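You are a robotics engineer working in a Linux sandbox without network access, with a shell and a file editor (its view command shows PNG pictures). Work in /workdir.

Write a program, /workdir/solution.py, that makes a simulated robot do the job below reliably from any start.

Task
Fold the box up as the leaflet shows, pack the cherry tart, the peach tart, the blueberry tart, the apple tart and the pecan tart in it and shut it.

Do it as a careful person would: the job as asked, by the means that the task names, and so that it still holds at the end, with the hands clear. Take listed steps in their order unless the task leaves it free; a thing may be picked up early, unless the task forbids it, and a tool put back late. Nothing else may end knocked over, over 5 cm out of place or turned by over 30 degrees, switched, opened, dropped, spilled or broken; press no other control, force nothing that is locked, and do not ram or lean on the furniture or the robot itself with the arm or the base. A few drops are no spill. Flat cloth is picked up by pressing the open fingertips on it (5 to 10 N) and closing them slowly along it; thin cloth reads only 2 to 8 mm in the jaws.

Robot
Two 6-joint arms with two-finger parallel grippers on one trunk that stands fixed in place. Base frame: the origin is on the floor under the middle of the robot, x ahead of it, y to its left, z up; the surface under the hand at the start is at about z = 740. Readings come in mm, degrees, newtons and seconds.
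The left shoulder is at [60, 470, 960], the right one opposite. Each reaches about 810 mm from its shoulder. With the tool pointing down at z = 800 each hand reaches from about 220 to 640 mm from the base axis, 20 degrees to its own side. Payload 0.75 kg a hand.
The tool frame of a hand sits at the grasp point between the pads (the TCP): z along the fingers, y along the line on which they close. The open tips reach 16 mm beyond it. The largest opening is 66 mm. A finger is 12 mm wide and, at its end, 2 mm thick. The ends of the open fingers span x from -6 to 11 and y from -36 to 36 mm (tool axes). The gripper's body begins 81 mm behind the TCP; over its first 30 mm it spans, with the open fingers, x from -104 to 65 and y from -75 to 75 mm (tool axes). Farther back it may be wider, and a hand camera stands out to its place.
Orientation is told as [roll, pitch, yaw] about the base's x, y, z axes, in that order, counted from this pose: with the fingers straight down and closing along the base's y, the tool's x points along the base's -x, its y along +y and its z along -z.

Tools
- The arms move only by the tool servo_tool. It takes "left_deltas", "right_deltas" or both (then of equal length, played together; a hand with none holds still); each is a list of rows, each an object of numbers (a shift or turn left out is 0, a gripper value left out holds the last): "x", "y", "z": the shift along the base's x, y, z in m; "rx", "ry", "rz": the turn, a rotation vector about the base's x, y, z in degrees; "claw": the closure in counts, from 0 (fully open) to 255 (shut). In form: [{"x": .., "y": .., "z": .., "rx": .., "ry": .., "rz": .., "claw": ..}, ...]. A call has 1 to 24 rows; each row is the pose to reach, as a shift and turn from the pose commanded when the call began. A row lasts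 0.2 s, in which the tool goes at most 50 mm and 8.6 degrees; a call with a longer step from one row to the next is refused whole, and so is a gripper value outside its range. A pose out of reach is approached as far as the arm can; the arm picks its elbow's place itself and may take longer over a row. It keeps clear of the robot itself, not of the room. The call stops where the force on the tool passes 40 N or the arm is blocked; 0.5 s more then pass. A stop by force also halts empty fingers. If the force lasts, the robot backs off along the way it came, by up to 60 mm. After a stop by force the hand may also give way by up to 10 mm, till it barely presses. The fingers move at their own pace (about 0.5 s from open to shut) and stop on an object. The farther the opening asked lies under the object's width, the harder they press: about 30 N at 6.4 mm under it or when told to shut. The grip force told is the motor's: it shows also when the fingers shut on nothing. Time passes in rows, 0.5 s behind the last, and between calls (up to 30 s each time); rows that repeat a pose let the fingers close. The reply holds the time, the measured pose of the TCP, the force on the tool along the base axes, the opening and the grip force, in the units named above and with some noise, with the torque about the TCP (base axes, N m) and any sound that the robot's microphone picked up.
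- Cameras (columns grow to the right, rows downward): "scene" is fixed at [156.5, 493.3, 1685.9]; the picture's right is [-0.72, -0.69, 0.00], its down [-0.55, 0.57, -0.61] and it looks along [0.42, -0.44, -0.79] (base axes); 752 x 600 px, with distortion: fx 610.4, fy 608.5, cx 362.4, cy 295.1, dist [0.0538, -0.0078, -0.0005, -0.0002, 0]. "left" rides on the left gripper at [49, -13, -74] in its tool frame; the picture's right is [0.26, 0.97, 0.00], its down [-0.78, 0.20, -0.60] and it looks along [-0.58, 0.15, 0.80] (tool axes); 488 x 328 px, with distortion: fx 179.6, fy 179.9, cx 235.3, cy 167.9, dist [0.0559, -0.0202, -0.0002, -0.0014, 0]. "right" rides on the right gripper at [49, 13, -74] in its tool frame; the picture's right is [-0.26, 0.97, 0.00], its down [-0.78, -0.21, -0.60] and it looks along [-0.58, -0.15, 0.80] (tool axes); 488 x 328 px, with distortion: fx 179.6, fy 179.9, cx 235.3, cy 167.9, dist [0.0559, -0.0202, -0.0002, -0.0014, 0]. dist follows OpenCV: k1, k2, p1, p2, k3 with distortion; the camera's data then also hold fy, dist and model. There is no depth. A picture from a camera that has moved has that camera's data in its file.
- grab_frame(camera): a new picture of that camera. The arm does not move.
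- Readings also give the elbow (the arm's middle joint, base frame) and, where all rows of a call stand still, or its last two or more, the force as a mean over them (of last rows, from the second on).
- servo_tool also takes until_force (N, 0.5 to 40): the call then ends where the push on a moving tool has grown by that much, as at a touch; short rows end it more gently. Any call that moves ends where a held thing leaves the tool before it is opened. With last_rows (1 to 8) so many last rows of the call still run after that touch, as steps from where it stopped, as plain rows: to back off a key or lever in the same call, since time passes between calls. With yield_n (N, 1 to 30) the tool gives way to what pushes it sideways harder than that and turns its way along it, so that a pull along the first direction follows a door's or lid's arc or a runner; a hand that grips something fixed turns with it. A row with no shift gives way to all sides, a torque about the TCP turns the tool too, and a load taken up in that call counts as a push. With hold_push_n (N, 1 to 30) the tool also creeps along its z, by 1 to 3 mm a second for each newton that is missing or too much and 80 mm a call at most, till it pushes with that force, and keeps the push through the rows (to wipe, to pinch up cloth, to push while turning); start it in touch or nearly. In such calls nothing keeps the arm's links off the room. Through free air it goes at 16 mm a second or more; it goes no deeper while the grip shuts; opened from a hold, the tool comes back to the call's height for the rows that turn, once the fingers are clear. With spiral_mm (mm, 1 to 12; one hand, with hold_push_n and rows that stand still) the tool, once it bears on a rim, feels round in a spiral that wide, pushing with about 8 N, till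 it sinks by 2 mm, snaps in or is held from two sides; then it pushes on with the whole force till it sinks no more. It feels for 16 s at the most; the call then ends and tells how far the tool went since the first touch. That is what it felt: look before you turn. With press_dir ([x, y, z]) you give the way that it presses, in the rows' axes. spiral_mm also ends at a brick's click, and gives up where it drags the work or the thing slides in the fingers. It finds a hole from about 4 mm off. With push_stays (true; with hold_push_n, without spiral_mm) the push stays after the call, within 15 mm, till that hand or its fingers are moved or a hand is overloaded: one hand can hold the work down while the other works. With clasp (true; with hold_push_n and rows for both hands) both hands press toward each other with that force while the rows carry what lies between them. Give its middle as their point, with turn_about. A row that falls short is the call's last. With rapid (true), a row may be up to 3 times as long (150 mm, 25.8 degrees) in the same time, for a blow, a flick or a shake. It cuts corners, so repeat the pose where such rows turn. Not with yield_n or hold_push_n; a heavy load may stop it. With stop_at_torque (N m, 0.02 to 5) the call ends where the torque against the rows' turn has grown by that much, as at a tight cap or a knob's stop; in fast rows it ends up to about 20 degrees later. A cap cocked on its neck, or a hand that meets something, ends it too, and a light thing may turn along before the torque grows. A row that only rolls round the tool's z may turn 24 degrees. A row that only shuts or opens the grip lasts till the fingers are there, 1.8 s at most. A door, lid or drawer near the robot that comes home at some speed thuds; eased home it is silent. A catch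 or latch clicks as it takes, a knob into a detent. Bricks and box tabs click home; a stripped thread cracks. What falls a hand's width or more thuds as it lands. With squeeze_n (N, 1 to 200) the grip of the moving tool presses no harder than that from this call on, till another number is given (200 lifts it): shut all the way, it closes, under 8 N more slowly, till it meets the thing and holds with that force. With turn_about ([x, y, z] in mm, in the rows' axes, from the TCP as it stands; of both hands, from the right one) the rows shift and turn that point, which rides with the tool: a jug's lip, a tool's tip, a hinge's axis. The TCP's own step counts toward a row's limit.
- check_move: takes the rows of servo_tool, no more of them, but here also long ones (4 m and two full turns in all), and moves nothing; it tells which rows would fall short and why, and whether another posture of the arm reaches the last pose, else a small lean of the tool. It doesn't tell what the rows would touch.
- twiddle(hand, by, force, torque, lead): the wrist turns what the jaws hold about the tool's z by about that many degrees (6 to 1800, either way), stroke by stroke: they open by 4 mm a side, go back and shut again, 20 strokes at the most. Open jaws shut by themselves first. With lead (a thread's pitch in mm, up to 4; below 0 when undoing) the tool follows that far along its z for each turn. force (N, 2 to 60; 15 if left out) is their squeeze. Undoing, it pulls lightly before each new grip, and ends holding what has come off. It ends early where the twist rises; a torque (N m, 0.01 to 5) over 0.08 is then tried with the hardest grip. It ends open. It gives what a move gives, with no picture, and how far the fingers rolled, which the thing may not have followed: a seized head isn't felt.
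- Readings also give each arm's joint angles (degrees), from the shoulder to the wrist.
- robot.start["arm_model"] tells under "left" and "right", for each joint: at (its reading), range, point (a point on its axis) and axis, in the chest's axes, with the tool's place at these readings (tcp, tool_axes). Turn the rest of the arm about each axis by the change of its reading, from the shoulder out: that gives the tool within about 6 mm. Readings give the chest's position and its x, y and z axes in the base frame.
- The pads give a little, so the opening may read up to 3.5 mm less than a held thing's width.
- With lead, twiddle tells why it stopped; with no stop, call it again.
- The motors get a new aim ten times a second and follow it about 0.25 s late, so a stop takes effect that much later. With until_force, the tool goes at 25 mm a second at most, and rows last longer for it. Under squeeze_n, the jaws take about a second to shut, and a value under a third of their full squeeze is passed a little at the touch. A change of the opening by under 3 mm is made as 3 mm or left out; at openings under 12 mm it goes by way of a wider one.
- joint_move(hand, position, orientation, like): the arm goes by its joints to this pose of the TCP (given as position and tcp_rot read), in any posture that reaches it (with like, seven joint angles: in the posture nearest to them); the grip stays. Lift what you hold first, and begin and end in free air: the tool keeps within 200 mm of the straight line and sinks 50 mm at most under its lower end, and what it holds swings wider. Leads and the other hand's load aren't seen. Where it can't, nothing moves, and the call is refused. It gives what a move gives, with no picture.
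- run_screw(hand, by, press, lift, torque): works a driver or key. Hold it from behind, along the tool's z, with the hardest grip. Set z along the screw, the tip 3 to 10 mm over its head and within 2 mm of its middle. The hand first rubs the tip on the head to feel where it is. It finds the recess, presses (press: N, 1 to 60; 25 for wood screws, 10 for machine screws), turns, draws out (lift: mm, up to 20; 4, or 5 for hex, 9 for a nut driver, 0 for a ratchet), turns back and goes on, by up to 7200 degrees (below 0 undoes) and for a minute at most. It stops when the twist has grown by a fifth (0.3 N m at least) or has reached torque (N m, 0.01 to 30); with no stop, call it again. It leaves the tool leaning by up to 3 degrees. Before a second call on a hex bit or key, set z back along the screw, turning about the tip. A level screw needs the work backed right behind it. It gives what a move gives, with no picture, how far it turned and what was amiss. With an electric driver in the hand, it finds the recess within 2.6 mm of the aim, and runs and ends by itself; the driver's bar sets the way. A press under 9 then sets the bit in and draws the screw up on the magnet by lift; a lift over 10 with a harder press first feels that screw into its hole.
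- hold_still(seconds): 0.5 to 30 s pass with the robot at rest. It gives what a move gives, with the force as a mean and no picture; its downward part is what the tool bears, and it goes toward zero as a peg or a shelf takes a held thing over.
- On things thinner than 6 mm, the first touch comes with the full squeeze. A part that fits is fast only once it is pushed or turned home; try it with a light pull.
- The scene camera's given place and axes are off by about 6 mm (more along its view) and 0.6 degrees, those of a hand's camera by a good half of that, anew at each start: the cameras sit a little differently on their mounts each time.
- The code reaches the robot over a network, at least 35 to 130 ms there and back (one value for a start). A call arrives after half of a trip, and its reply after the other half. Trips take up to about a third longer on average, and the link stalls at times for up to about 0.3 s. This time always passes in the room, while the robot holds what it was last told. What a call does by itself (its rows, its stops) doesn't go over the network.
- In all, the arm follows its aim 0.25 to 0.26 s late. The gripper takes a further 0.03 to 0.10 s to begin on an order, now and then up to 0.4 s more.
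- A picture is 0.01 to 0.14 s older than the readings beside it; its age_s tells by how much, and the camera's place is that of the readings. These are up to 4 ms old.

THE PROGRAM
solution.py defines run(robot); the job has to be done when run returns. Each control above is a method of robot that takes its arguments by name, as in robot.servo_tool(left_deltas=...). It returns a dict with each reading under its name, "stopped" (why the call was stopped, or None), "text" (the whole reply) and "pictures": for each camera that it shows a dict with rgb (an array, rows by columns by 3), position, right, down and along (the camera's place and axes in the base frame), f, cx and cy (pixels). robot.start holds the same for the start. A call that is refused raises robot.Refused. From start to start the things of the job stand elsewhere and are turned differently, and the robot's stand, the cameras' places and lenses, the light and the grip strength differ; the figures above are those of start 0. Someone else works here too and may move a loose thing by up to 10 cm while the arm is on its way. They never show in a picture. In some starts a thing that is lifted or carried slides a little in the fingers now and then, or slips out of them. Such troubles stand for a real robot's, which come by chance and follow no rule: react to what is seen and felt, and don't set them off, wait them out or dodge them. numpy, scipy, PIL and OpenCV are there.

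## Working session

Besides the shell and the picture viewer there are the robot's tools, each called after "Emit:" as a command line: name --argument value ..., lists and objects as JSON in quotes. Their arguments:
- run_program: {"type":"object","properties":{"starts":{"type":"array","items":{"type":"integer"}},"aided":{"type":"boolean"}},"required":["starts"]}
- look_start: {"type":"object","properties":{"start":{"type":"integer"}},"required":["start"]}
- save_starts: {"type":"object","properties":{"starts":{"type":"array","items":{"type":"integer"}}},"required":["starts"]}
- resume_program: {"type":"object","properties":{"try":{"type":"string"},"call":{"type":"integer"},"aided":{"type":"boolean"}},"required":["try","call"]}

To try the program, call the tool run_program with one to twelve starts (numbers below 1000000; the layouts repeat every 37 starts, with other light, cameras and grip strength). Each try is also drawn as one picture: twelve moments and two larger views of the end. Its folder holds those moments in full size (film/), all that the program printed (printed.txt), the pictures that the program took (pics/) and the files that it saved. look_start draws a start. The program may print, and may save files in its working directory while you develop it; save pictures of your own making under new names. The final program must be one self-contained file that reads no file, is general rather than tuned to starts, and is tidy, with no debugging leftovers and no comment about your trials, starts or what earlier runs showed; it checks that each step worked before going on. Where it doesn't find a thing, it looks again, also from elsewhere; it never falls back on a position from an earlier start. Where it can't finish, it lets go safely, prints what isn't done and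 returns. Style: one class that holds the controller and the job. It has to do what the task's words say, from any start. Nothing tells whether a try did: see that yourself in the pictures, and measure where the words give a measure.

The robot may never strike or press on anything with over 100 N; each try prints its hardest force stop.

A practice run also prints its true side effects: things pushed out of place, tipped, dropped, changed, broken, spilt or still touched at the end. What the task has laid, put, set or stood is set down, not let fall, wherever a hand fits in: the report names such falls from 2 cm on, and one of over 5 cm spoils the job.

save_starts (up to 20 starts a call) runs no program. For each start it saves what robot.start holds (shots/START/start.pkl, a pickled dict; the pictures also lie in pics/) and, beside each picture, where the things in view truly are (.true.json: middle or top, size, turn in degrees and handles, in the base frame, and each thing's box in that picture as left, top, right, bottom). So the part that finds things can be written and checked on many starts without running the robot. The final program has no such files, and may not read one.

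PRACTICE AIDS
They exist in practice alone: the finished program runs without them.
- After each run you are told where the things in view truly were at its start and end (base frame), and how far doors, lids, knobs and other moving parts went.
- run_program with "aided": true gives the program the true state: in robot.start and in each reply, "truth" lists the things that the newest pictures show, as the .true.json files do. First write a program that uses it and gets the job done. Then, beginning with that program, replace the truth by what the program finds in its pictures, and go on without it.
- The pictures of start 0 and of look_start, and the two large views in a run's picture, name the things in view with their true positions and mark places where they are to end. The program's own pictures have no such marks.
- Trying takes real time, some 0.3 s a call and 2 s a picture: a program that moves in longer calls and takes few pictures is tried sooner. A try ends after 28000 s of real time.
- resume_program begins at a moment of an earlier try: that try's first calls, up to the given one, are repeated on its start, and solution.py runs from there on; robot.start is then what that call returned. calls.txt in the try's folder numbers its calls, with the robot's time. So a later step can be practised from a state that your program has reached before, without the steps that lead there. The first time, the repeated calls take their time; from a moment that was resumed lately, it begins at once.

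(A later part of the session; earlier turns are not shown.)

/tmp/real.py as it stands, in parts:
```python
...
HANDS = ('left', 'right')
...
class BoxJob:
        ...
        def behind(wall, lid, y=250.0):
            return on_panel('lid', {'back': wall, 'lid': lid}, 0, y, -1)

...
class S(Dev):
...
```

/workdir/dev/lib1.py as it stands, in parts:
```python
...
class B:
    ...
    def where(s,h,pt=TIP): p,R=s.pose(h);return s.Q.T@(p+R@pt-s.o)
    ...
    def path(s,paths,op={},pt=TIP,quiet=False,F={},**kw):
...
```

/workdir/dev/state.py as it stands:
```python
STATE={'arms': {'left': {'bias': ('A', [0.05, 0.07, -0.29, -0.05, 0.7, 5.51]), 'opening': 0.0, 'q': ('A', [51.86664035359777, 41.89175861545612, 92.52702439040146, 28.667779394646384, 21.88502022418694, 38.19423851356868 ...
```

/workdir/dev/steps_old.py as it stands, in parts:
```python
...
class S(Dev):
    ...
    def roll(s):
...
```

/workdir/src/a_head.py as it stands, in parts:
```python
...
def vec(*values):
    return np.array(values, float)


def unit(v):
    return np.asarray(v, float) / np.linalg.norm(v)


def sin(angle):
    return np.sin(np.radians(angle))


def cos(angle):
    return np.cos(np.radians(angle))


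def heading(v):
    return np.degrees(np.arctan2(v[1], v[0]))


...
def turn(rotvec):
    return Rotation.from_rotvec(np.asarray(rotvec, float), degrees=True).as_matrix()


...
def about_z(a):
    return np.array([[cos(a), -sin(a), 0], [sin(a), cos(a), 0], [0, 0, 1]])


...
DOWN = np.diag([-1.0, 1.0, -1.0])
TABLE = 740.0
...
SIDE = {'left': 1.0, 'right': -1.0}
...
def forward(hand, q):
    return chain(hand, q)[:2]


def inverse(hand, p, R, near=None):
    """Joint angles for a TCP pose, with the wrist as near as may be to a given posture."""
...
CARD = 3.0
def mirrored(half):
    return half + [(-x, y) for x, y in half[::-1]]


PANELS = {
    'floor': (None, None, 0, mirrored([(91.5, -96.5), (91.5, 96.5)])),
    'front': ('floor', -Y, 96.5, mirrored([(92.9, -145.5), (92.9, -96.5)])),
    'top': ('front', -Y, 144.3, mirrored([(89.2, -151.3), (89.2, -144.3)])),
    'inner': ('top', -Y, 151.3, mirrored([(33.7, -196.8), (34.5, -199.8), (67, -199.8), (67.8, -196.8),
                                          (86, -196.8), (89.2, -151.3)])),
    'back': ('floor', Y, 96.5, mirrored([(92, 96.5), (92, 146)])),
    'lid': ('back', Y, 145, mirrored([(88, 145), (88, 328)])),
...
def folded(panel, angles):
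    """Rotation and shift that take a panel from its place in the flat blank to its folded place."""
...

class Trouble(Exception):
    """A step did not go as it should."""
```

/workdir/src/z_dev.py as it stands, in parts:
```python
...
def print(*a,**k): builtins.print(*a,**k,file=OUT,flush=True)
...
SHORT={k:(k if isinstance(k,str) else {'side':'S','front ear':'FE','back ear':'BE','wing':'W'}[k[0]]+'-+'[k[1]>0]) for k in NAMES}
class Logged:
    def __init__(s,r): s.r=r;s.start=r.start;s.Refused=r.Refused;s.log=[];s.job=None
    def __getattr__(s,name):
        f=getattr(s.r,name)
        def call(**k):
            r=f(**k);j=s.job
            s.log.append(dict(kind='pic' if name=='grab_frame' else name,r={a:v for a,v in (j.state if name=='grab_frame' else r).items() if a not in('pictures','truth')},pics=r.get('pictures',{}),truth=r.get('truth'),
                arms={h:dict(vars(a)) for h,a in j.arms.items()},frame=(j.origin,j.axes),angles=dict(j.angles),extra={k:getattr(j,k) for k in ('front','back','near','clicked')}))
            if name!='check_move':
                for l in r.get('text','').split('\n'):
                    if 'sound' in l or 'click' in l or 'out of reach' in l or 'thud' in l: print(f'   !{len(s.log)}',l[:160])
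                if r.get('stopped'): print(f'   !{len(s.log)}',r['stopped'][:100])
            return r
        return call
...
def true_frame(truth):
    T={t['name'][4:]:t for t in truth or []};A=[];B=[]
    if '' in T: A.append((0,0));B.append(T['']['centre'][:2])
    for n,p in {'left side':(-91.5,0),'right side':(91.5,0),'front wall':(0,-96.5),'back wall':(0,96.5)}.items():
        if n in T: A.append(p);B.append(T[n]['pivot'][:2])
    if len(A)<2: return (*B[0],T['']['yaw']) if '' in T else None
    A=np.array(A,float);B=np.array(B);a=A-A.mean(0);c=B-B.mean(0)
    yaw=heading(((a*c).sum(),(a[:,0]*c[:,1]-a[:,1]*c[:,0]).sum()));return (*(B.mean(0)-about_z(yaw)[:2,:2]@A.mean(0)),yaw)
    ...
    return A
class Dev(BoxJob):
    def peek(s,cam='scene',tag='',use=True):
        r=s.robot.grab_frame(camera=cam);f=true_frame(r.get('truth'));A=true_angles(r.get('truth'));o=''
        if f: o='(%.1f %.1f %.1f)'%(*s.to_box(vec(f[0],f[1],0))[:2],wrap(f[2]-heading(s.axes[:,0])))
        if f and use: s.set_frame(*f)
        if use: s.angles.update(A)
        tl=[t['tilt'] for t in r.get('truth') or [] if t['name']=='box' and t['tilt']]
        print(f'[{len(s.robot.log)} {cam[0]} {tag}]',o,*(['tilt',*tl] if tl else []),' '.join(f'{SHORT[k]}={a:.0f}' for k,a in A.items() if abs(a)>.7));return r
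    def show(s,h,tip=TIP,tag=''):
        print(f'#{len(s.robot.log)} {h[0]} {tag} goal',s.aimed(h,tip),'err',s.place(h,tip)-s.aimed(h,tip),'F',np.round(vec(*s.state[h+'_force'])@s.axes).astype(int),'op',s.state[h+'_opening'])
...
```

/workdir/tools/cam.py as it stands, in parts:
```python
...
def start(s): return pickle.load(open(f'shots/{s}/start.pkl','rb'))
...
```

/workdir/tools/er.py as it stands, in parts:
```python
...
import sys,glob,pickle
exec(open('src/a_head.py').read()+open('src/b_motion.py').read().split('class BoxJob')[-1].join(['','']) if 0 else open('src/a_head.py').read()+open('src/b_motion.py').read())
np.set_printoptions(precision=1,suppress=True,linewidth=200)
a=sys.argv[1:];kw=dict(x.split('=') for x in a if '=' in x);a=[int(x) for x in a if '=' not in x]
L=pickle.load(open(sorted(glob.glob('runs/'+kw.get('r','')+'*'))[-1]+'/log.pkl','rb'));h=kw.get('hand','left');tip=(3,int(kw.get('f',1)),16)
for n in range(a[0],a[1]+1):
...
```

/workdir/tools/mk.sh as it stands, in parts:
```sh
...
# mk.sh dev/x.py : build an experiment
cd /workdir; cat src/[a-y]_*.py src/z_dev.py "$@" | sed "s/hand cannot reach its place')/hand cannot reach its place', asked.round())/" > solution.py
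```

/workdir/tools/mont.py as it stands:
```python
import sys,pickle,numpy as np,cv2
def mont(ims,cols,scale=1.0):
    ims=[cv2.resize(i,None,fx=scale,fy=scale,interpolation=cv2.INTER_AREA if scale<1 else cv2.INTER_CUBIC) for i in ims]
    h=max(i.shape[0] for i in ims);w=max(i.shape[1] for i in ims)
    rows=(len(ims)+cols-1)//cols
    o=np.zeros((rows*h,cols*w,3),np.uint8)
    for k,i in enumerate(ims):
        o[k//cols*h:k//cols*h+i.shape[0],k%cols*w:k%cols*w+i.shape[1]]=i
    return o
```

```bash
cd /workdir; python3 - <<'E'
s=open('src/a_head.py').read()
s=s.replace("""    'inner': ('top', -Y, 151.3, mirrored([(33.7, -196.8), (34.5, -199.8), (67, -199.8), (67.8, -196.8),
                                          (86, -196.8), (89.2, -151.3)])),
""","""    'inner': ('top', -Y, 151.3, mirrored([(86, -196.8), (89.2, -151.3)])),
""")
i=s.index('class Trouble')
open('src/a_zclass.py','w').write('\n\n'+s[i:])
open('src/a_head.py','w').write(s[:i].rstrip()+'\n')
E
cat > src/a_vision.py <<'E'


# ---- Seeing the box: its model's edges are matched with the pictures' ----

def solid(panel, outline, top=CARD, white=True):
    """A convex piece of the blank: its planes, which of them are white, and points along its edges."""
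    corners = np.c_[outline, np.zeros(len(outline))]
    creases = [PANELS[other][1:3] for other in PANELS if other != 'floor' and panel in (other, PANELS[other][0])]
    planes, points = [(*Z, top, white), (*-Z, 0, white)], []
    for a, b in zip(corners, np.roll(corners, -1, 0)):
        along, count = unit(b - a), int(np.linalg.norm(b - a) / 5)
        normal = np.cross(along, Z) * np.sign(np.cross(along, Z) @ (a - corners.mean(0)))
        planes.append((*normal, normal @ a, any(abs((a + b) / 2 @ n - at) < 1.7 for n, at in creases)))
        points += [(*a + (b - a) * (i + 0.5) / count + z * Z, *along) for i in range(count) for z in (0, CARD)]
    return list(PANELS).index(panel), np.array(planes), np.array(points)


SOLIDS = [solid(panel, PANELS[panel][3]) for panel in PANELS]
for sign in (-1, 1):
    SOLIDS += [solid('inner', vec((33.7, -196.7), (34.5, -199.8), (67, -199.8), (67.8, -196.7)) * (sign, 1)),
               solid('floor', vec((32, -91.2), (32, -86.9), (68.8, -86.9), (68.8, -91.2)) * (sign, 1), 3.05, False)]
SAMPLES = np.vstack([points for _, _, points in SOLIDS])
OWNERS = np.concatenate([np.full(len(points), owner) for owner, _, points in SOLIDS])
DIRECTIONS = 12


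def picture(camera, data, q):
    """A picture with its lens, and for each direction how plainly white card gives way to brown."""
    rgb = data['rgb'].astype(np.float32)
    red, blue = (cv2.GaussianBlur(rgb[..., channel], (0, 0), 0.7) + 6 for channel in (0, 2))
    hue = cv2.GaussianBlur(np.log(red / blue), (0, 0), 1.0)
    fall, browning = (np.dstack([cv2.Sobel(image, -1, 1, 0), cv2.Sobel(image, -1, 0, 1)]) / 8
                      for image in (-blue, hue))
    steepness = np.linalg.norm(fall, axis=2) + 1e-6
    fall /= steepness[..., None]
    strength = steepness / cv2.GaussianBlur(blue, (0, 0), 4) * np.clip((fall * browning).sum(2) / 0.025, 0, 1) / 0.08
    edges = np.array([strength * np.maximum(fall @ np.float32((cos(a), sin(a))), 0) ** 6
                      for a in np.arange(DIRECTIONS) * 360 / DIRECTIONS])
    dark = (rgb.max(2) < 0.42 * np.percentile(rgb.max(2), 90)) & (hue < np.percentile(hue, 85) - 0.2)
    robot = cv2.dilate(cv2.morphologyEx(dark.astype(np.uint8), cv2.MORPH_OPEN, np.ones((7, 7))), np.ones((5, 5)))
    clear = np.pad(robot[2:-2, 2:-2] == 0, 2)
    lens = np.array([[data['f'], 0, data['cx']], [0, data['fy'], data['cy']], [0, 0, 1]])
    return SimpleNamespace(camera=camera, q=q, rgb=rgb, edges=edges * clear, clear=clear, lens=lens,
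                           distortion=vec(*data['dist']), widened={})


def camera_pose(shot, belief):
    """A camera's place and axes in the base frame."""
    p, R = (np.zeros(3), np.eye(3)) if shot.q is None else forward(shot.camera, shot.q + belief['bias', shot.camera])
    mount = belief['mount', shot.camera]
    return p + R @ mount[:3], R @ belief['axes', shot.camera] @ turn(mount[3:])


def project(shot, belief, points):
    """The pixels of points in the base frame; far outside the picture for what lies behind."""
    eye, axes = camera_pose(shot, belief)
    x, y, z = np.moveaxis((points - eye) @ axes, -1, 0)
    x, y = x / np.maximum(z, 1e-3), y / np.maximum(z, 1e-3)
    k1, k2, p1, p2, _ = shot.distortion
    r2 = np.minimum(x * x + y * y, 3.2)
    grow = 1 + r2 * (k1 + k2 * r2)
    return np.stack([x * grow + 2 * p1 * x * y + p2 * (r2 + 2 * x * x),
                     y * grow + 2 * p2 * x * y + p1 * (r2 + 2 * y * y)], -1) * np.diag(shot.lens)[:2] + shot.lens[:2, 2]


def at_pixels(image, pixels, *layer):
    """An image's values at the nearest pixels; those outside get the border's."""
    column, row = np.moveaxis(np.clip(pixels + 0.5, 0, vec(*image.shape[:-3:-1]) - 1).astype(int), -1, 0)
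    return image[(*layer, row, column)]


def in_base(box, points):
    return points @ about_z(box[2]).T + vec(*box[:2], TABLE)


def placed(belief):
    """The rotation and the shift of every panel."""
    return tuple(map(np.array, zip(*(folded(panel, belief) for panel in PANELS))))


def edge_ends(placing, chosen, signs=1):
    """Points on the box's edges and their neighbours 1 mm along them, in the box frame."""
    R, shift = placing[0][OWNERS[chosen]], placing[1][OWNERS[chosen]]
    points = np.einsum('nij,nj->ni', R, SAMPLES[chosen, :3]) + shift
    return np.array([points, points + (np.einsum('nij,nj->in', R, SAMPLES[chosen, 3:]) * signs).T])


def cast(eye, rays, placing):
    """How far rays get before they meet the box, and whether they meet it where it is white."""
    depth, white = np.full(len(rays), np.inf), np.zeros(len(rays), bool)
    for owner, planes, _ in SOLIDS:
        normals = planes[:, :3] @ placing[0][owner].T
        rate = normals @ rays.T + 1e-12
        reach = (planes[:, 3] + normals @ (placing[1][owner] - eye))[:, None] / rate
        entries = np.where(rate < 0, reach, -np.inf)
        entry = entries.max(0)
        met = (entry > 0) & (entry < depth) & (entry < np.where(rate > 0, reach, np.inf).min(0))
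        depth[met], white[met] = entry[met], planes[entries[:, met].argmax(0), 4]
    return depth, white


def expected_edges(shot, belief, chosen=None):
    """The samples at which a camera should see white meet brown, and which way round."""
    chosen = np.arange(len(SAMPLES)) if chosen is None else chosen
    placing, box = placed(belief), belief['box']
    eye = (camera_pose(shot, belief)[0] - vec(*box[:2], TABLE)) @ about_z(box[2])
    points, ahead = edge_ends(placing, chosen)
    distance = np.linalg.norm(points - eye, axis=1)
    rays = (points - eye) / distance[:, None]
    across = np.cross(rays, ahead - points)
    across *= 0.6 / shot.lens[0, 0] / (np.linalg.norm(across, axis=1, keepdims=True) + 1e-9)
    depth, white = (a.reshape(2, -1) for a in cast(eye, np.vstack([rays - across, rays + across]), placing))
    seen = (white[0] != white[1]) & (depth.min(0) > distance - 6)
    return chosen[seen], np.where(white[0], 1, -1)[seen]


def edge_pixels(shot, belief, ends):
    """Where edges show, their normals toward the brown side, the nearest direction, and their weights."""
    pixels, ahead = project(shot, belief, ends)
    along = ahead - pixels
    length = np.linalg.norm(along, axis=-1) + 1e-9
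    normals = along[..., ::-1] * (-1, 1) / length[..., None]
    direction = np.rint(heading(np.moveaxis(normals, -1, 0)) * DIRECTIONS / 360).astype(int) % DIRECTIONS
    return pixels, normals, direction, np.minimum(length, 1) * at_pixels(shot.clear, pixels)


def support(shot, belief, ends, leeway):
    """How well a picture bears edges out, given some pixels of leeway."""
    if leeway not in shot.widened:
        disc = cv2.getStructuringElement(cv2.MORPH_ELLIPSE, (2 * leeway + 1,) * 2)
        shot.widened[leeway] = np.array([cv2.GaussianBlur(cv2.dilate(np.minimum(layer, 1), disc), (0, 0), leeway / 2)
                                         for layer in shot.edges])
    pixels, _, direction, weights = edge_pixels(shot, belief, ends)
    return np.sum(weights * (at_pixels(shot.widened[leeway], pixels, direction) - 0.3), axis=-1)


def search_place(shots, belief, reach, swing, step, doubtful=()):
    """The box's place, out of a grid round the believed one, that the pictures bear out best."""
    shifts = np.arange(-(reach // step), reach // step + 1) * step
    shifts = np.array([(x, y, 0) for x in shifts for y in shifts])
    turns = np.arange(-(swing * 3 // step), swing * 3 // step + 1) * step / 3
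    scores = np.zeros((len(turns), len(shifts)))
    sure = np.flatnonzero([list(PANELS)[owner] not in doubtful for owner in OWNERS])
    for shot in shots:
        chosen, signs = expected_edges(shot, belief, sure)
        every = len(chosen) // 150 + 1
        ends = edge_ends(placed(belief), chosen[::every], signs[::every])
        distance = np.linalg.norm(camera_pose(shot, belief)[0] - in_base(belief['box'], np.zeros(3)))
        leeway = int(np.ceil(0.7 * step * shot.lens[0, 0] / distance))
        for row, yaw in zip(scores, turns):
            row += every * support(shot, belief, in_base(belief['box'] + yaw * Z, ends)[:, None] + shifts[:, None], leeway)
    row, column = np.unravel_index(scores.argmax(), scores.shape)
    return {**belief, 'box': belief['box'] + shifts[column] + turns[row] * Z}, scores.max()


def match(shot, belief, reach):
    """For each edge that should show, the best edge in the picture within some pixels of it."""
    chosen, signs = expected_edges(shot, belief)
    ends = in_base(belief['box'], edge_ends(placed(belief), chosen, signs))
    pixels, normals, direction, weights = edge_pixels(shot, belief, ends)
    steps = np.arange(-reach, reach + 0.1, 0.5)
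    lines = (pixels[:, None] + normals[:, None] * steps[:, None]).astype(np.float32)
    profiles = np.zeros(lines.shape[:2])
    for layer in np.unique(direction):
        own = lines[direction == layer]
        profiles[direction == layer] = cv2.remap(shot.edges[layer], own[..., 0], own[..., 1], cv2.INTER_CUBIC)
    before, peaks, after = profiles[:, :-2], profiles[:, 1:-1], profiles[:, 2:]
    merit = np.minimum(peaks, 1) * (peaks >= before) * (peaks > after) * (1 - 0.6 * (steps[1:-1] / reach) ** 2)
    best = np.arange(len(merit)), merit.argmax(1)
    bend = np.minimum(before[best] - 2 * peaks[best] + after[best], -1e-6)
    offsets = steps[best[1] + 1] + np.clip((before[best] - after[best]) / bend / 4, -0.5, 0.5)
    kept = weights > 0
    return SimpleNamespace(shot=shot, chosen=chosen[kept], signs=signs[kept], normals=normals[kept],
                           targets=(pixels + normals * offsets[:, None])[kept], weights=weights[kept],
                           found=(merit[best] > 0.25)[kept])


def misses(seen, belief, placing):
    points = in_base(belief['box'], edge_ends(placing, seen.chosen)[0])
    return np.sum((project(seen.shot, belief, points) - seen.targets) * seen.normals, axis=1)


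def adjust(matches, belief, prior, spreads, noise, rounds=2):
    """Robust least squares on the entries of a belief that have a spread.  Also tells their errors."""
    widths = np.hstack(list(spreads.values()))
    cuts = np.cumsum([np.size(spread) for spread in spreads.values()])[:-1]
    x, x0 = (np.hstack([source[key] for key in spreads]) for source in (belief, prior))
    weights = np.concatenate([seen.weights * seen.found for seen in matches])

    def entries(x):
        return {key: part if len(part) > 1 else part[0] for key, part in zip(spreads, np.split(x, cuts))}

    def residuals(x):
        trial = {**belief, **entries(x)}
        placing = placed(trial)
        return np.concatenate([misses(seen, trial, placing) for seen in matches])

    for _ in range(rounds):
        r = residuals(x)
        J = np.array([residuals(x + 0.01 * step) - r for step in np.eye(len(x))]) / 0.01
        change = np.zeros(len(x))
        for _ in range(5):
            trust = weights / (noise ** 2 + (r + change @ J) ** 2) / 4
            information = (J * trust) @ J.T + np.diag(widths ** -2.0)
            change = -np.linalg.solve(information, J @ (trust * r) + (x - x0) / widths ** 2)
        x = x + change
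    return {**belief, **entries(x)}, entries(np.sqrt(np.diag(np.linalg.inv(information))))


def refine(shots, belief, prior, spreads, reaches=(6, 4, 2.5)):
    """Match and adjust in turns.  Tells the belief, its errors and the last matches."""
    for reach in reaches:
        matches = [match(shot, belief, reach) for shot in shots]
        belief, errors = adjust(matches, belief, prior, spreads, reach / 4, 1)
    return belief, errors, matches


def agreement(matches, belief, panels=PANELS):
    """How much edge of some panels lies where it should in the pictures, and how much should show."""
    placing, numbers = placed(belief), [list(PANELS).index(panel) for panel in panels]
    shown = [seen.weights * np.isin(OWNERS[seen.chosen], numbers) for seen in matches]
    return (sum(own @ (seen.found & (np.abs(misses(seen, belief, placing)) < 1.5)) for own, seen in zip(shown, matches)),
            sum(own.sum() for own in shown))
E
cat > tools/vl.py <<'E'
"offline vision bench"
import sys,glob,pickle,time,os;sys.path.insert(0,'tools')
from mont import mont
for f in sorted(glob.glob('src/a_*.py')): exec(open(f).read())
_z=open('src/z_dev.py').read();exec(_z[_z.index('NAMES='):_z.index('class Logged')]);exec(_z[_z.index('DQ16='):_z.index('class Dev')])
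np.set_printoptions(precision=2,suppress=True,linewidth=200)
def load(r): return pickle.load(open(sorted(glob.glob('runs/'+r+'*'))[-1]+'/log.pkl','rb'))
def qof(r,h): return inverse(h,vec(*r[h+'_position']),Rotation.from_euler('xyz',r[h+'_tcp_rot'],degrees=True).as_matrix()@DOWN,np.delete(vec(*r[h+'_joint angles']),2))
def shot_of(e):
    (k,c),=e['pics'].items();s=picture(k,c,None if k=='scene' else qof(e['r'],k));s.e=e;return s
def nominal(n):
    s=pickle.load(open(f'shots/{n}/start.pkl','rb')) if isinstance(n,int) else n;B={p:0. for p in PANELS}
    for k,c in s['pictures'].items():
        M=Rotation.from_matrix(np.array([c['right'],c['down'],c['along']]).T).as_matrix()
        if k=='scene': B['axes',k]=M;B['mount',k]=vec(*c['position'],0,0,0)
        else: B['axes',k]=forward(k,qof(s,k))[1].T@M;B['mount',k]=vec(48.7,-12.8*SIDE[k],-74,0,0,0);B['bias',k]=np.zeros(6)
    return B
def draw(shot,B,tag='',sc=1,reach=2.5):
    im=shot.rgb[:,:,::-1].astype(np.uint8);im=(im*np.where(shot.clear,1,.6)[...,None]+np.where(shot.clear[...,None],0,(50,0,0))).astype(np.uint8)
    m=match(shot,B,reach);r=misses(m,B,placed(B));uv=project(shot,B,in_base(B['box'],edge_ends(placed(B),m.chosen)[0]));o=np.zeros(2)
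    if shot.camera=='scene':
        c=project(shot,B,in_base(B['box'],vec(0,80,30)));o=np.clip(c-(244,164),0,(752-488,600-328)).astype(int);im=im[o[1]:o[1]+328,o[0]:o[0]+488]
    im=cv2.resize(im,None,fx=sc,fy=sc,interpolation=cv2.INTER_CUBIC)
    for p,f,x in zip(uv,m.found,r): cv2.circle(im,tuple((((p-o+.5)*sc-.5)*16).astype(int)),int(12*max(1,sc/1.5)),(0,200,0) if f and abs(x)<1 else (0,200,255) if f else (0,0,255),-1,cv2.LINE_AA,4)
    if shot.camera!='scene': im=cv2.rotate(im,cv2.ROTATE_180)
    cv2.putText(im,str(tag),(5,20),0,.6,(0,0,255),2);return im
def show(ims,c=3,s=1): cv2.imwrite('v/a.png',mont(ims,c,s))
E
cat > /tmp/t.py <<'E'
exec(open('tools/vl.py').read())
for n in (16,4,8):
    L=[e for e in load(f'059_start{n}') if e['pics']];B0=nominal(n);tf=vec(*true_frame([t for e in L for t in e['truth']]));S=[shot_of(e) for e in L];print(n,tf);ims=[]
    B0['box']=vec(400,0,180)
    for i,s in enumerate(S):
        t=time.time();B,sc=search_place([s],B0,225,180,15);t1=time.time();B,sc2=search_place([s],B,20,8,5)
        sp={'box':vec(30,30,10),('mount',s.camera):vec(5,5,5,1,1,1)}
        if s.q is not None: sp['bias',s.camera]=vec(1,1,1,1,1,6)
        B,er,M=refine([s],B,B,sp,(10,7,5,3,2.5))
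        print(i,s.camera[0],round(sc),round(sc2),B['box']-tf,np.round(agreement(M,B)),'%.1f %.1f'%(t1-t,time.time()-t1));ims.append(draw(s,B,i))
    if n==8: show(ims,4,.8)
E
python3 /tmp/t.py
```

```text
16 [348.68  18.3  176.12]
0 l 56 71 [-29.24  -4.16  -4.78] [101. 115.] 1.7 0.2
1 r 82 92 [-61.14   1.67   7.48] [130. 132.] 1.7 0.2
2 s 137 129 [-1.83 -3.6  -0.31] [190. 210.] 1.7 0.2
3 l 9 5 [ 297.72 -209.18  135.85] [ 9. 35.] 1.5 0.2
4 r 11 6 [262.92 211.98  55.  ] [11. 24.] 1.7 0.2
5 l 132 142 [-12.38  -0.85  -5.05] [215. 227.] 1.9 0.2
6 r 125 159 [-24.32  -1.94   6.58] [240. 242.] 1.6 0.2
7 s 138 130 [ 1.64 -3.58 -0.4 ] [205. 234.] 1.7 0.2
8 l 78 68 [-1.14 -0.78 -0.35] [148. 158.] 1.7 0.2
9 r 64 56 [-4.   -3.64  0.65] [147. 155.] 1.5 0.2
10 l 87 77 [2.76 3.1  0.14] [145. 161.] 1.8 0.2
11 r 42 36 [-2.57 -2.62 -0.01] [78. 89.] 1.5 0.2
12 s 143 142 [-1.61 -3.21 -0.28] [205. 213.] 1.6 0.1
13 l 82 86 [-5.22 10.08 -3.27] [132. 134.] 1.5 0.2
14 r 65 106 [-23.64 -18.33   6.99] [169. 178.] 1.6 0.2
15 l 57 71 [-5.31 -1.03 -1.8 ] [122. 128.] 1.8 0.2
16 r 69 56 [-10.75  -5.3    2.63] [109. 112.] 1.6 0.2
4 [360.94 -11.7   -9.55]
0 l 54 59 [-27.2    1.36 356.5 ] [102. 107.] 1.7 0.2
1 r 63 67 [ 21.75  -1.82 356.08] [104. 105.] 1.7 0.2
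2 s 216 261 [ 13.78  -4.45 359.58] [385. 389.] 2.1 0.2
3 l 43 44 [-14.86 193.33 172.93] [ 55. 112.] 1.5 0.2
4 r 31 13 [222.96  75.79 172.42] [32. 88.] 1.7 0.2
5 l 143 153 [ -0.41  -3.21 359.73] [252. 275.] 2.0 0.2
6 r 118 135 [ -3.41  -5.58 357.13] [196. 200.] 1.6 0.2
7 s 213 258 [ 13.73  -4.53 359.58] [381. 387.] 2.1 0.2
8 l 73 87 [-11.43   5.19 357.51] [132. 143.] 1.8 0.2
9 r 90 79 [ 14.02  -4.75 357.72] [187. 197.] 1.5 0.2
10 l 59 86 [-22.13   1.83 357.08] [163. 197.] 1.9 0.2
11 r 55 57 [ 11.21  -5.22 358.26] [106. 109.] 1.5 0.2
12 s 214 256 [ 13.86  -4.6  359.59] [374. 386.] 2.0 0.1
13 l 50 64 [-15.37  16.46 355.28] [ 90. 112.] 1.5 0.2
14 r 67 110 [  7.63   5.15 354.65] [167. 172.] 1.6 0.2
15 l 55 77 [ -3.65   5.43 360.11] [110. 128.] 1.7 0.2
16 r 72 97 [  8.91  -7.62 358.5 ] [146. 173.] 1.5 0.2
8 [432.   174.6  172.22]
0 l 58 73 [-1.81 -2.49  0.05] [136. 142.] 1.5 0.2
1 r 46 35 [-18.83  -1.79   2.47] [75. 79.] 1.7 0.2
2 s 166 156 [-0.84 14.91  0.45] [261. 263.] 1.8 0.2
3 l 60 81 [-2.86 -2.24  0.37] [122. 138.] 1.5 0.2
4 r 28 28 [-28.29 -20.57   2.99] [41. 41.] 1.7 0.2
5 l 145 145 [0.94 0.09 0.84] [235. 255.] 1.9 0.2
6 r 72 51 [-2.45  0.09  0.43] [116. 148.] 1.6 0.2
7 s 198 200 [-0.73 14.79  0.45] [321. 323.] 1.9 0.2
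8 l 58 83 [-2.52  3.5  -1.15] [122. 134.] 1.8 0.2
9 r 49 20 [-20.04  10.68   2.5 ] [100. 112.] 1.6 0.2
10 l 74 127 [-3.27 -0.23 -0.81] [213. 256.] 1.7 0.2
11 r 49 25 [-42.85  13.61   4.5 ] [56. 71.] 1.5 0.1
12 s 141 140 [-0.44 15.13  0.48] [230. 231.] 1.7 0.1
13 l 78 85 [-1.41  0.36 -1.09] [119. 160.] 1.5 0.2
14 r 51 34 [-13.19  -1.35   2.42] [140. 146.] 1.5 0.2
15 l 53 86 [-2.43  2.6  -0.15] [149. 165.] 1.6 0.2
16 r 49 14 [ 6.35  5.68 -0.66] [110. 128.] 1.4 0.1
```

View /workdir/v/a.png

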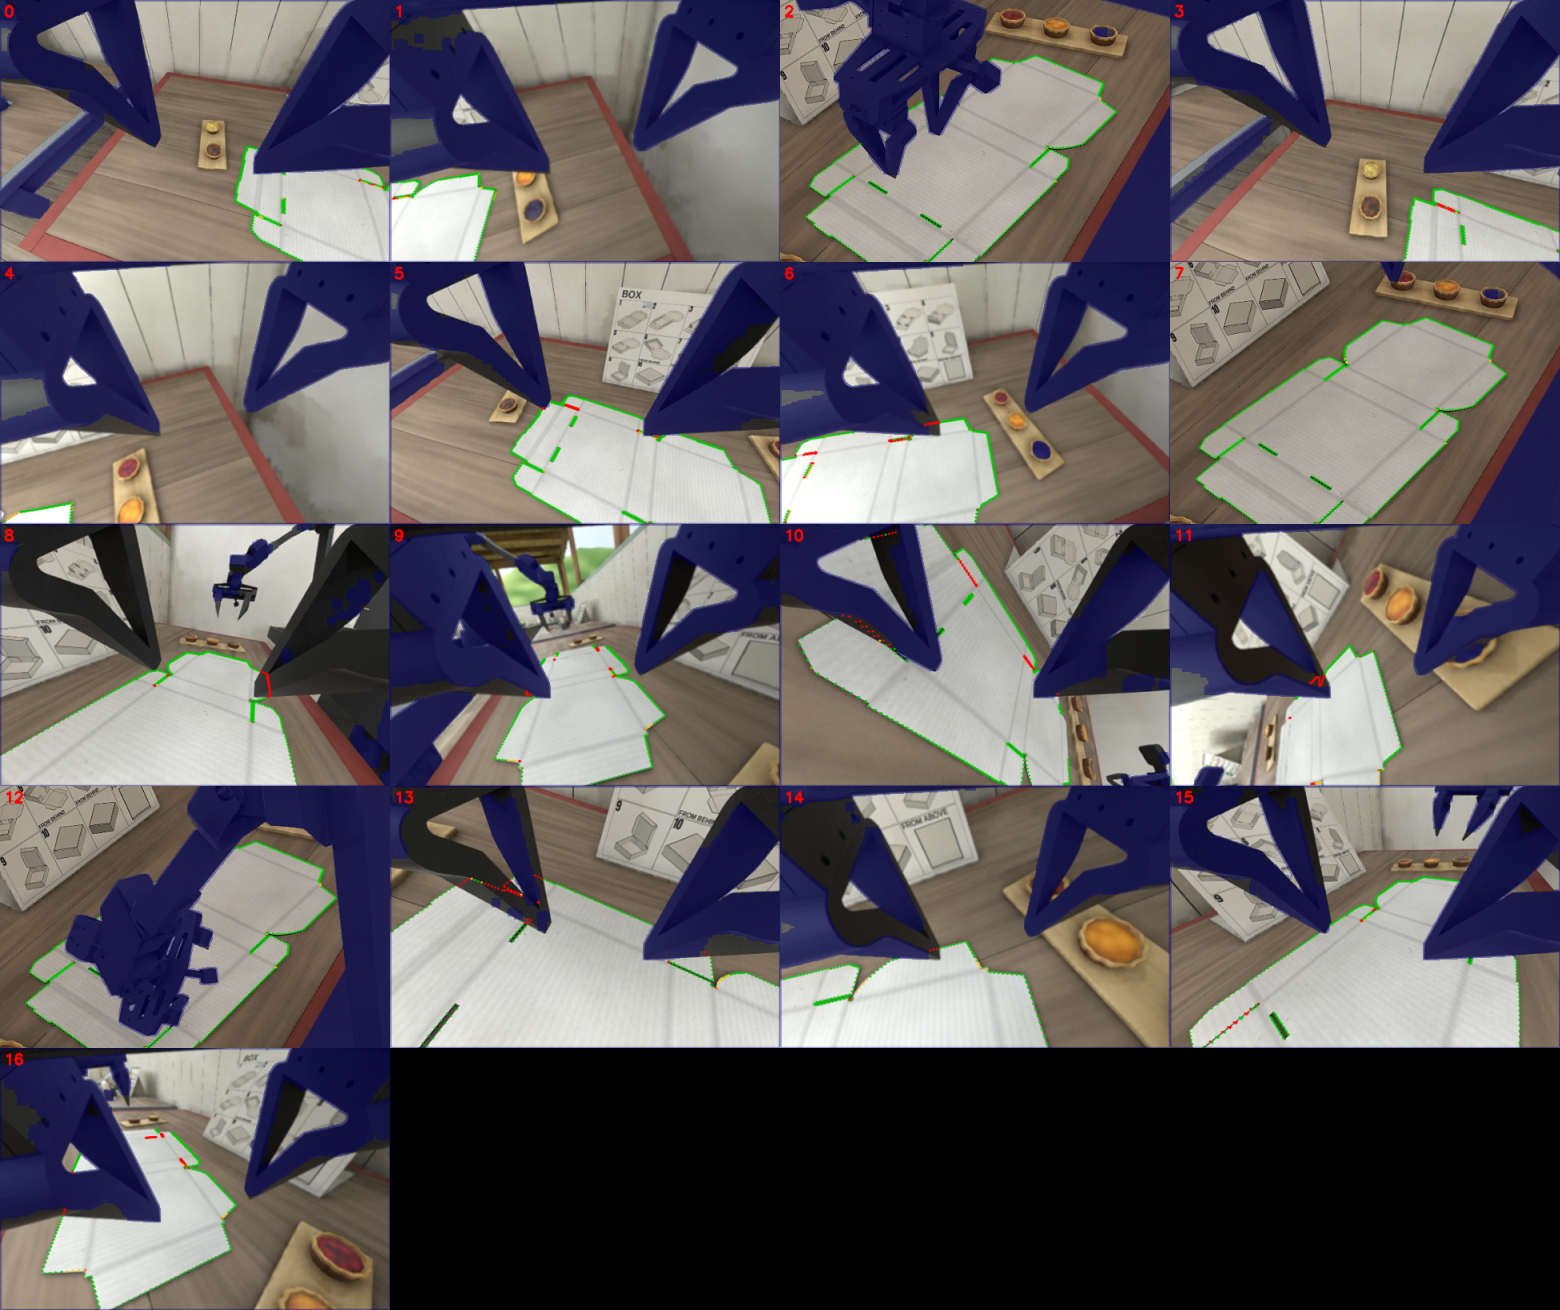

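```bash
cd /workdir; python3 - <<'E'
s=open('src/a_vision.py').read()
s=s.replace("""    dark = (rgb.max(2) < 0.42 * np.percentile(rgb.max(2), 90)) & (hue < np.percentile(hue, 85) - 0.2)
""","""    light = rgb.max(2) / np.percentile(rgb.max(2), 90)
    dark = (light < 0.25) | (light < 0.42) & (hue < np.median(hue[light > 0.9]) + 0.12)
""")
open('src/a_vision.py','w').write(s)
E
cat >> tools/vl.py <<'E'
def calibrate(S,B0,verbose=False):
    B0={**B0,'box':vec(400,0,180)}
    B,_=max((search_place([s],B0,225,180,15) for s in S if s.camera=='scene' or s in S[5:7]),key=lambda f:f[1]);M=[]
    for s in S:
        b,_=search_place([s],B,60,12,8);sp={'box':vec(30,30,10),('mount',s.camera):vec(5,5,5,1,1,1)}
        if s.q is not None: sp['bias',s.camera]=vec(1,1,1,1,1,6)
        b,_,m=refine([s],b,b,sp,(10,7,5,3,2.5));g,t=agreement(m,b)
        if g>max(60,.7*t): M+=m
    sp={'box':vec(30,30,10),('mount','scene'):vec(8,8,8,1,1,1)}
    for h in HANDS: sp['bias',h]=vec(.6,.6,.8,.8,1,6);sp['mount',h]=vec(2.5,2.5,2.5,.4,.4,.4)
    b=B
    for noise in (20,5,1.5): b,er=adjust(M,b,B,sp,noise,1)
    b,er,M=refine(S,b,B,sp,(4,2.5))
    return b,er,M
E
cat > /tmp/t.py <<'E'
exec(open('tools/vl.py').read())
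for n in (16,4,8):
    L=[e for e in load(f'059_start{n}') if e['pics']];B0=nominal(n);tf=vec(*true_frame([t for e in L for t in e['truth']]));S=[shot_of(e) for e in L]
    t=time.time();B,er,M=calibrate(S,B0);print(n,'%.0fs'%(time.time()-t),B['box']-tf,er['box']);pickle.dump(B,open(f'v/cal{n}.pkl','wb'))
    for k in er:
        if k!='box': print('  ',k,B[k]-B0[k],'+-',er[k])
    for s,m in zip(S,M):
        if s.q is None: continue
        k=('bias',s.camera);b,e2,m2=refine([s],B,B,{k:np.ones(6)*.5},(4,2.5));r=misses(m,B,placed(B))[m.found]
        print('   ',s.camera[0],np.round(agreement([m],B)),'rms %.2f'%np.sqrt(np.mean(r**2)) if len(r) else '',forward(s.camera,s.q+b[k])[0]-forward(s.camera,s.q+B[k])[0],end='\n' if s.camera=='right' else '')
E
python3 /tmp/t.py
```

```text
Traceback (most recent call last):
  File "/tmp/t.py", line 4, in <module>
    t=time.time();B,er,M=calibrate(S,B0);print(n,'%.0fs'%(time.time()-t),B['box']-tf,er['box']);pickle.dump(B,open(f'v/cal{n}.pkl','wb'))
                         ~~~~~~~~~^^^^^^
  File "<string>", line 30, in calibrate
  File "<string>", line 30, in <genexpr>
ValueError: The truth value of an array with more than one element is ambiguous. Use a.any() or a.all()
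```

```bash
cd /workdir; sed -i "s/for s in S if s.camera=='scene' or s in S\[5:7\])/for s in S[5:8])/" tools/vl.py; python3 /tmp/t.py
```

```text
16 9s [1.23 1.47 0.15] [0.51 0.42 0.07]
   ('mount', 'scene') [-3.94  0.88  7.87 -0.2  -0.54 -0.04] +- [4.46 2.13 3.48 0.15 0.16 0.15]
   ('bias', 'left') [-0.11 -0.1  -0.15 -0.1   0.7   5.41] +- [0.05 0.11 0.12 0.04 0.05 0.4 ]
   ('mount', 'left') [ 3.71 -1.64  1.29  0.09  0.21  0.14] +- [0.29 0.5  0.54 0.07 0.24 0.32]
   ('bias', 'right') [ 0.35  0.32 -0.64 -0.61 -0.02  7.17] +- [0.05 0.14 0.15 0.04 0.05 0.4 ]
   ('mount', 'right') [-1.84  0.15  2.05  0.2   0.34  0.28] +- [0.33 0.44 0.51 0.06 0.24 0.32]
    l [ 93. 116.] rms 0.80 [-0.57  0.52  0.14]    r [130. 132.] rms 0.43 [ 0.04 -0.06 -0.3 ]
    l [0. 0.]  [0. 0. 0.]    r [0. 0.]  [0. 0. 0.]
    l [212. 224.] rms 0.44 [ 0.44  0.29 -0.22]    r [239. 242.] rms 0.47 [ 0.33  0.37 -0.86]
    l [142. 148.] rms 0.45 [0.47 0.3  0.  ]    r [145. 153.] rms 0.40 [-0.12 -0.31  0.03]
    l [144. 157.] rms 0.40 [ 0.18  0.11 -0.34]    r [75. 84.] rms 0.53 [-0.09 -0.04  0.24]
    l [132. 133.] rms 0.38 [-0.03 -0.2   0.08]    r [176. 188.] rms 0.63 [ 0.12  0.21 -0.86]
    l [121. 127.] rms 0.43 [-0.14  0.27  0.32]    r [109. 115.] rms 0.51 [ 0.   -0.34  0.4 ]
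4 10s [  5.06  -3.23 359.55] [0.5  0.41 0.06]
   ('mount', 'scene') [-8.66  1.81  2.96  0.76  0.41 -0.33] +- [2.33 1.78 2.1  0.14 0.1  0.08]
   ('bias', 'left') [-0.26 -0.03 -0.5   1.55 -0.8   2.38] +- [0.06 0.1  0.1  0.03 0.04 0.4 ]
   ('mount', 'left') [-4.08 -0.32  7.7   0.57 -0.29 -0.19] +- [0.35 0.44 0.5  0.05 0.24 0.32]
   ('bias', 'right') [ 0.23  0.26 -0.37 -1.65 -0.24 -3.15] +- [0.04 0.12 0.14 0.04 0.05 0.4 ]
   ('mount', 'right') [-3.56  1.39 -0.49 -0.22  0.44  0.25] +- [0.28 0.44 0.45 0.07 0.24 0.32]
    l [ 98. 103.] rms 0.56 [ 0.46  0.09 -0.57]    r [102. 103.] rms 0.44 [-0.1  -0.18  0.05]
    l [83. 86.] rms 0.49 [-0.15  0.06 -0.15]    r [33. 35.] rms 0.60 [ 0.17 -0.71 -0.29]
    l [250. 274.] rms 0.53 [ 0.32  0.51 -0.09]    r [191. 194.] rms 0.45 [ 0.34  0.41 -0.79]
    l [123. 144.] rms 0.61 [0.71 1.71 0.23]    r [187. 195.] rms 0.45 [0.05 0.05 0.36]
    l [164. 193.] rms 0.55 [ 0.15  0.19 -0.27]    r [106. 108.] rms 0.38 [-0.08  0.07 -0.01]
    l [105. 108.] rms 0.46 [ 0.04 -0.58 -0.07]    r [156. 157.] rms 0.43 [-0.01  0.06  0.28]
    l [109. 130.] rms 0.75 [-0.26 -0.02  0.53]    r [145. 149.] rms 0.38 [-0.03 -0.08  0.13]
8 8s [0.6  2.31 0.18] [0.43 0.45 0.06]
   ('mount', 'scene') [  4.31 -10.59  -6.15   0.13   0.23   0.15] +- [1.15 0.68 1.5  0.08 0.07 0.06]
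   ('bias', 'left') [-0.13 -0.17  0.34  0.03 -0.41 -0.7 ] +- [0.05 0.11 0.11 0.03 0.04 0.4 ]
   ('mount', 'left') [-1.71  2.12  2.07 -0.38  0.27  0.16] +- [0.28 0.44 0.49 0.05 0.24 0.32]
   ('bias', 'right') [-0.84 -0.07 -0.2   2.62 -0.06  0.41] +- [0.04 0.11 0.14 0.04 0.06 0.4 ]
   ('mount', 'right') [-0.4   2.67 -6.94 -0.22 -0.2  -0.22] +- [0.34 0.45 0.55 0.08 0.24 0.32]
    l [130. 139.] rms 0.53 [-0.8   0.38  1.07]    r [75. 80.] rms 0.52 [-0.1   0.04 -0.38]
    l [118. 135.] rms 0.44 [-0.16  0.29  0.35]    r [41. 42.] rms 0.47 [-0.07 -0.03 -0.24]
    l [235. 253.] rms 0.52 [-0.31 -0.28 -0.44]    r [114. 139.] rms 0.47 [ 0.58  0.22 -0.97]
    l [119. 123.] rms 0.34 [-0.05  0.09  0.06]    r [ 97. 109.] rms 0.53 [ 0.33 -0.35  0.05]
    l [206. 230.] rms 0.37 [-0.13  0.1   0.25]    r [64. 66.] rms 0.42 [ 0.06  0.   -0.01]
    l [113. 119.] rms 0.45 [ 0.26  0.08 -0.17]    r [130. 141.] rms 0.59 [-0.04  0.1  -0.  ]
    l [148. 165.] rms 0.42 [ 0.07 -0.17 -0.37]    r [108. 128.] rms 0.47 [ 0.19 -0.1   0.12]
```

```bash
cd /workdir; cat > /tmp/t.py <<'E'
exec(open('tools/vl.py').read())
ims=[]
for n in (16,4,8):
    L=[e for e in load(f'059_start{n}') if e['pics']];B=pickle.load(open(f'v/cal{n}.pkl','rb'));B0=nominal(n)
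    for i in (13,14):
        s=shot_of(L[i]);h=s.camera;p,R=forward(h,s.q+B['bias',h]);op=L[i]['r'][h+'_opening']
        for k in (-1,1):
            P=np.array([(x,k*(op/2+y),z) for x,y,z in ((-2,0,16),(8,0,16),(8,2,16),(8+20*.3,0,16-73*.3),(8+20*.3,2+26*.3,16-73*.3),(-2-16*.3,0,16-73*.3))])@R.T+p
            uv=project(s,B,P);u0=project(s,{**B,('mount',h):B0['mount',h]},P);o=(u0[1]-(32,14)).astype(int)
            im=cv2.resize((255*(s.rgb[o[1]:o[1]+52,o[0]:o[0]+64,::-1]/255)**.6).astype(np.uint8),None,fx=5,fy=5,interpolation=cv2.INTER_CUBIC)
            for U,c in ((uv,(0,255,0)),(u0,(0,0,255))):
                for q in U: cv2.circle(im,tuple(((q-o+.5)*5).astype(int)),2,c,-1)
            cv2.putText(im,f'{n}{h[0]}',(5,20),0,.6,(0,0,255),2);ims.append(im)
show(ims,4)
E
python3 /tmp/t.py
```

```text
(no output)
```

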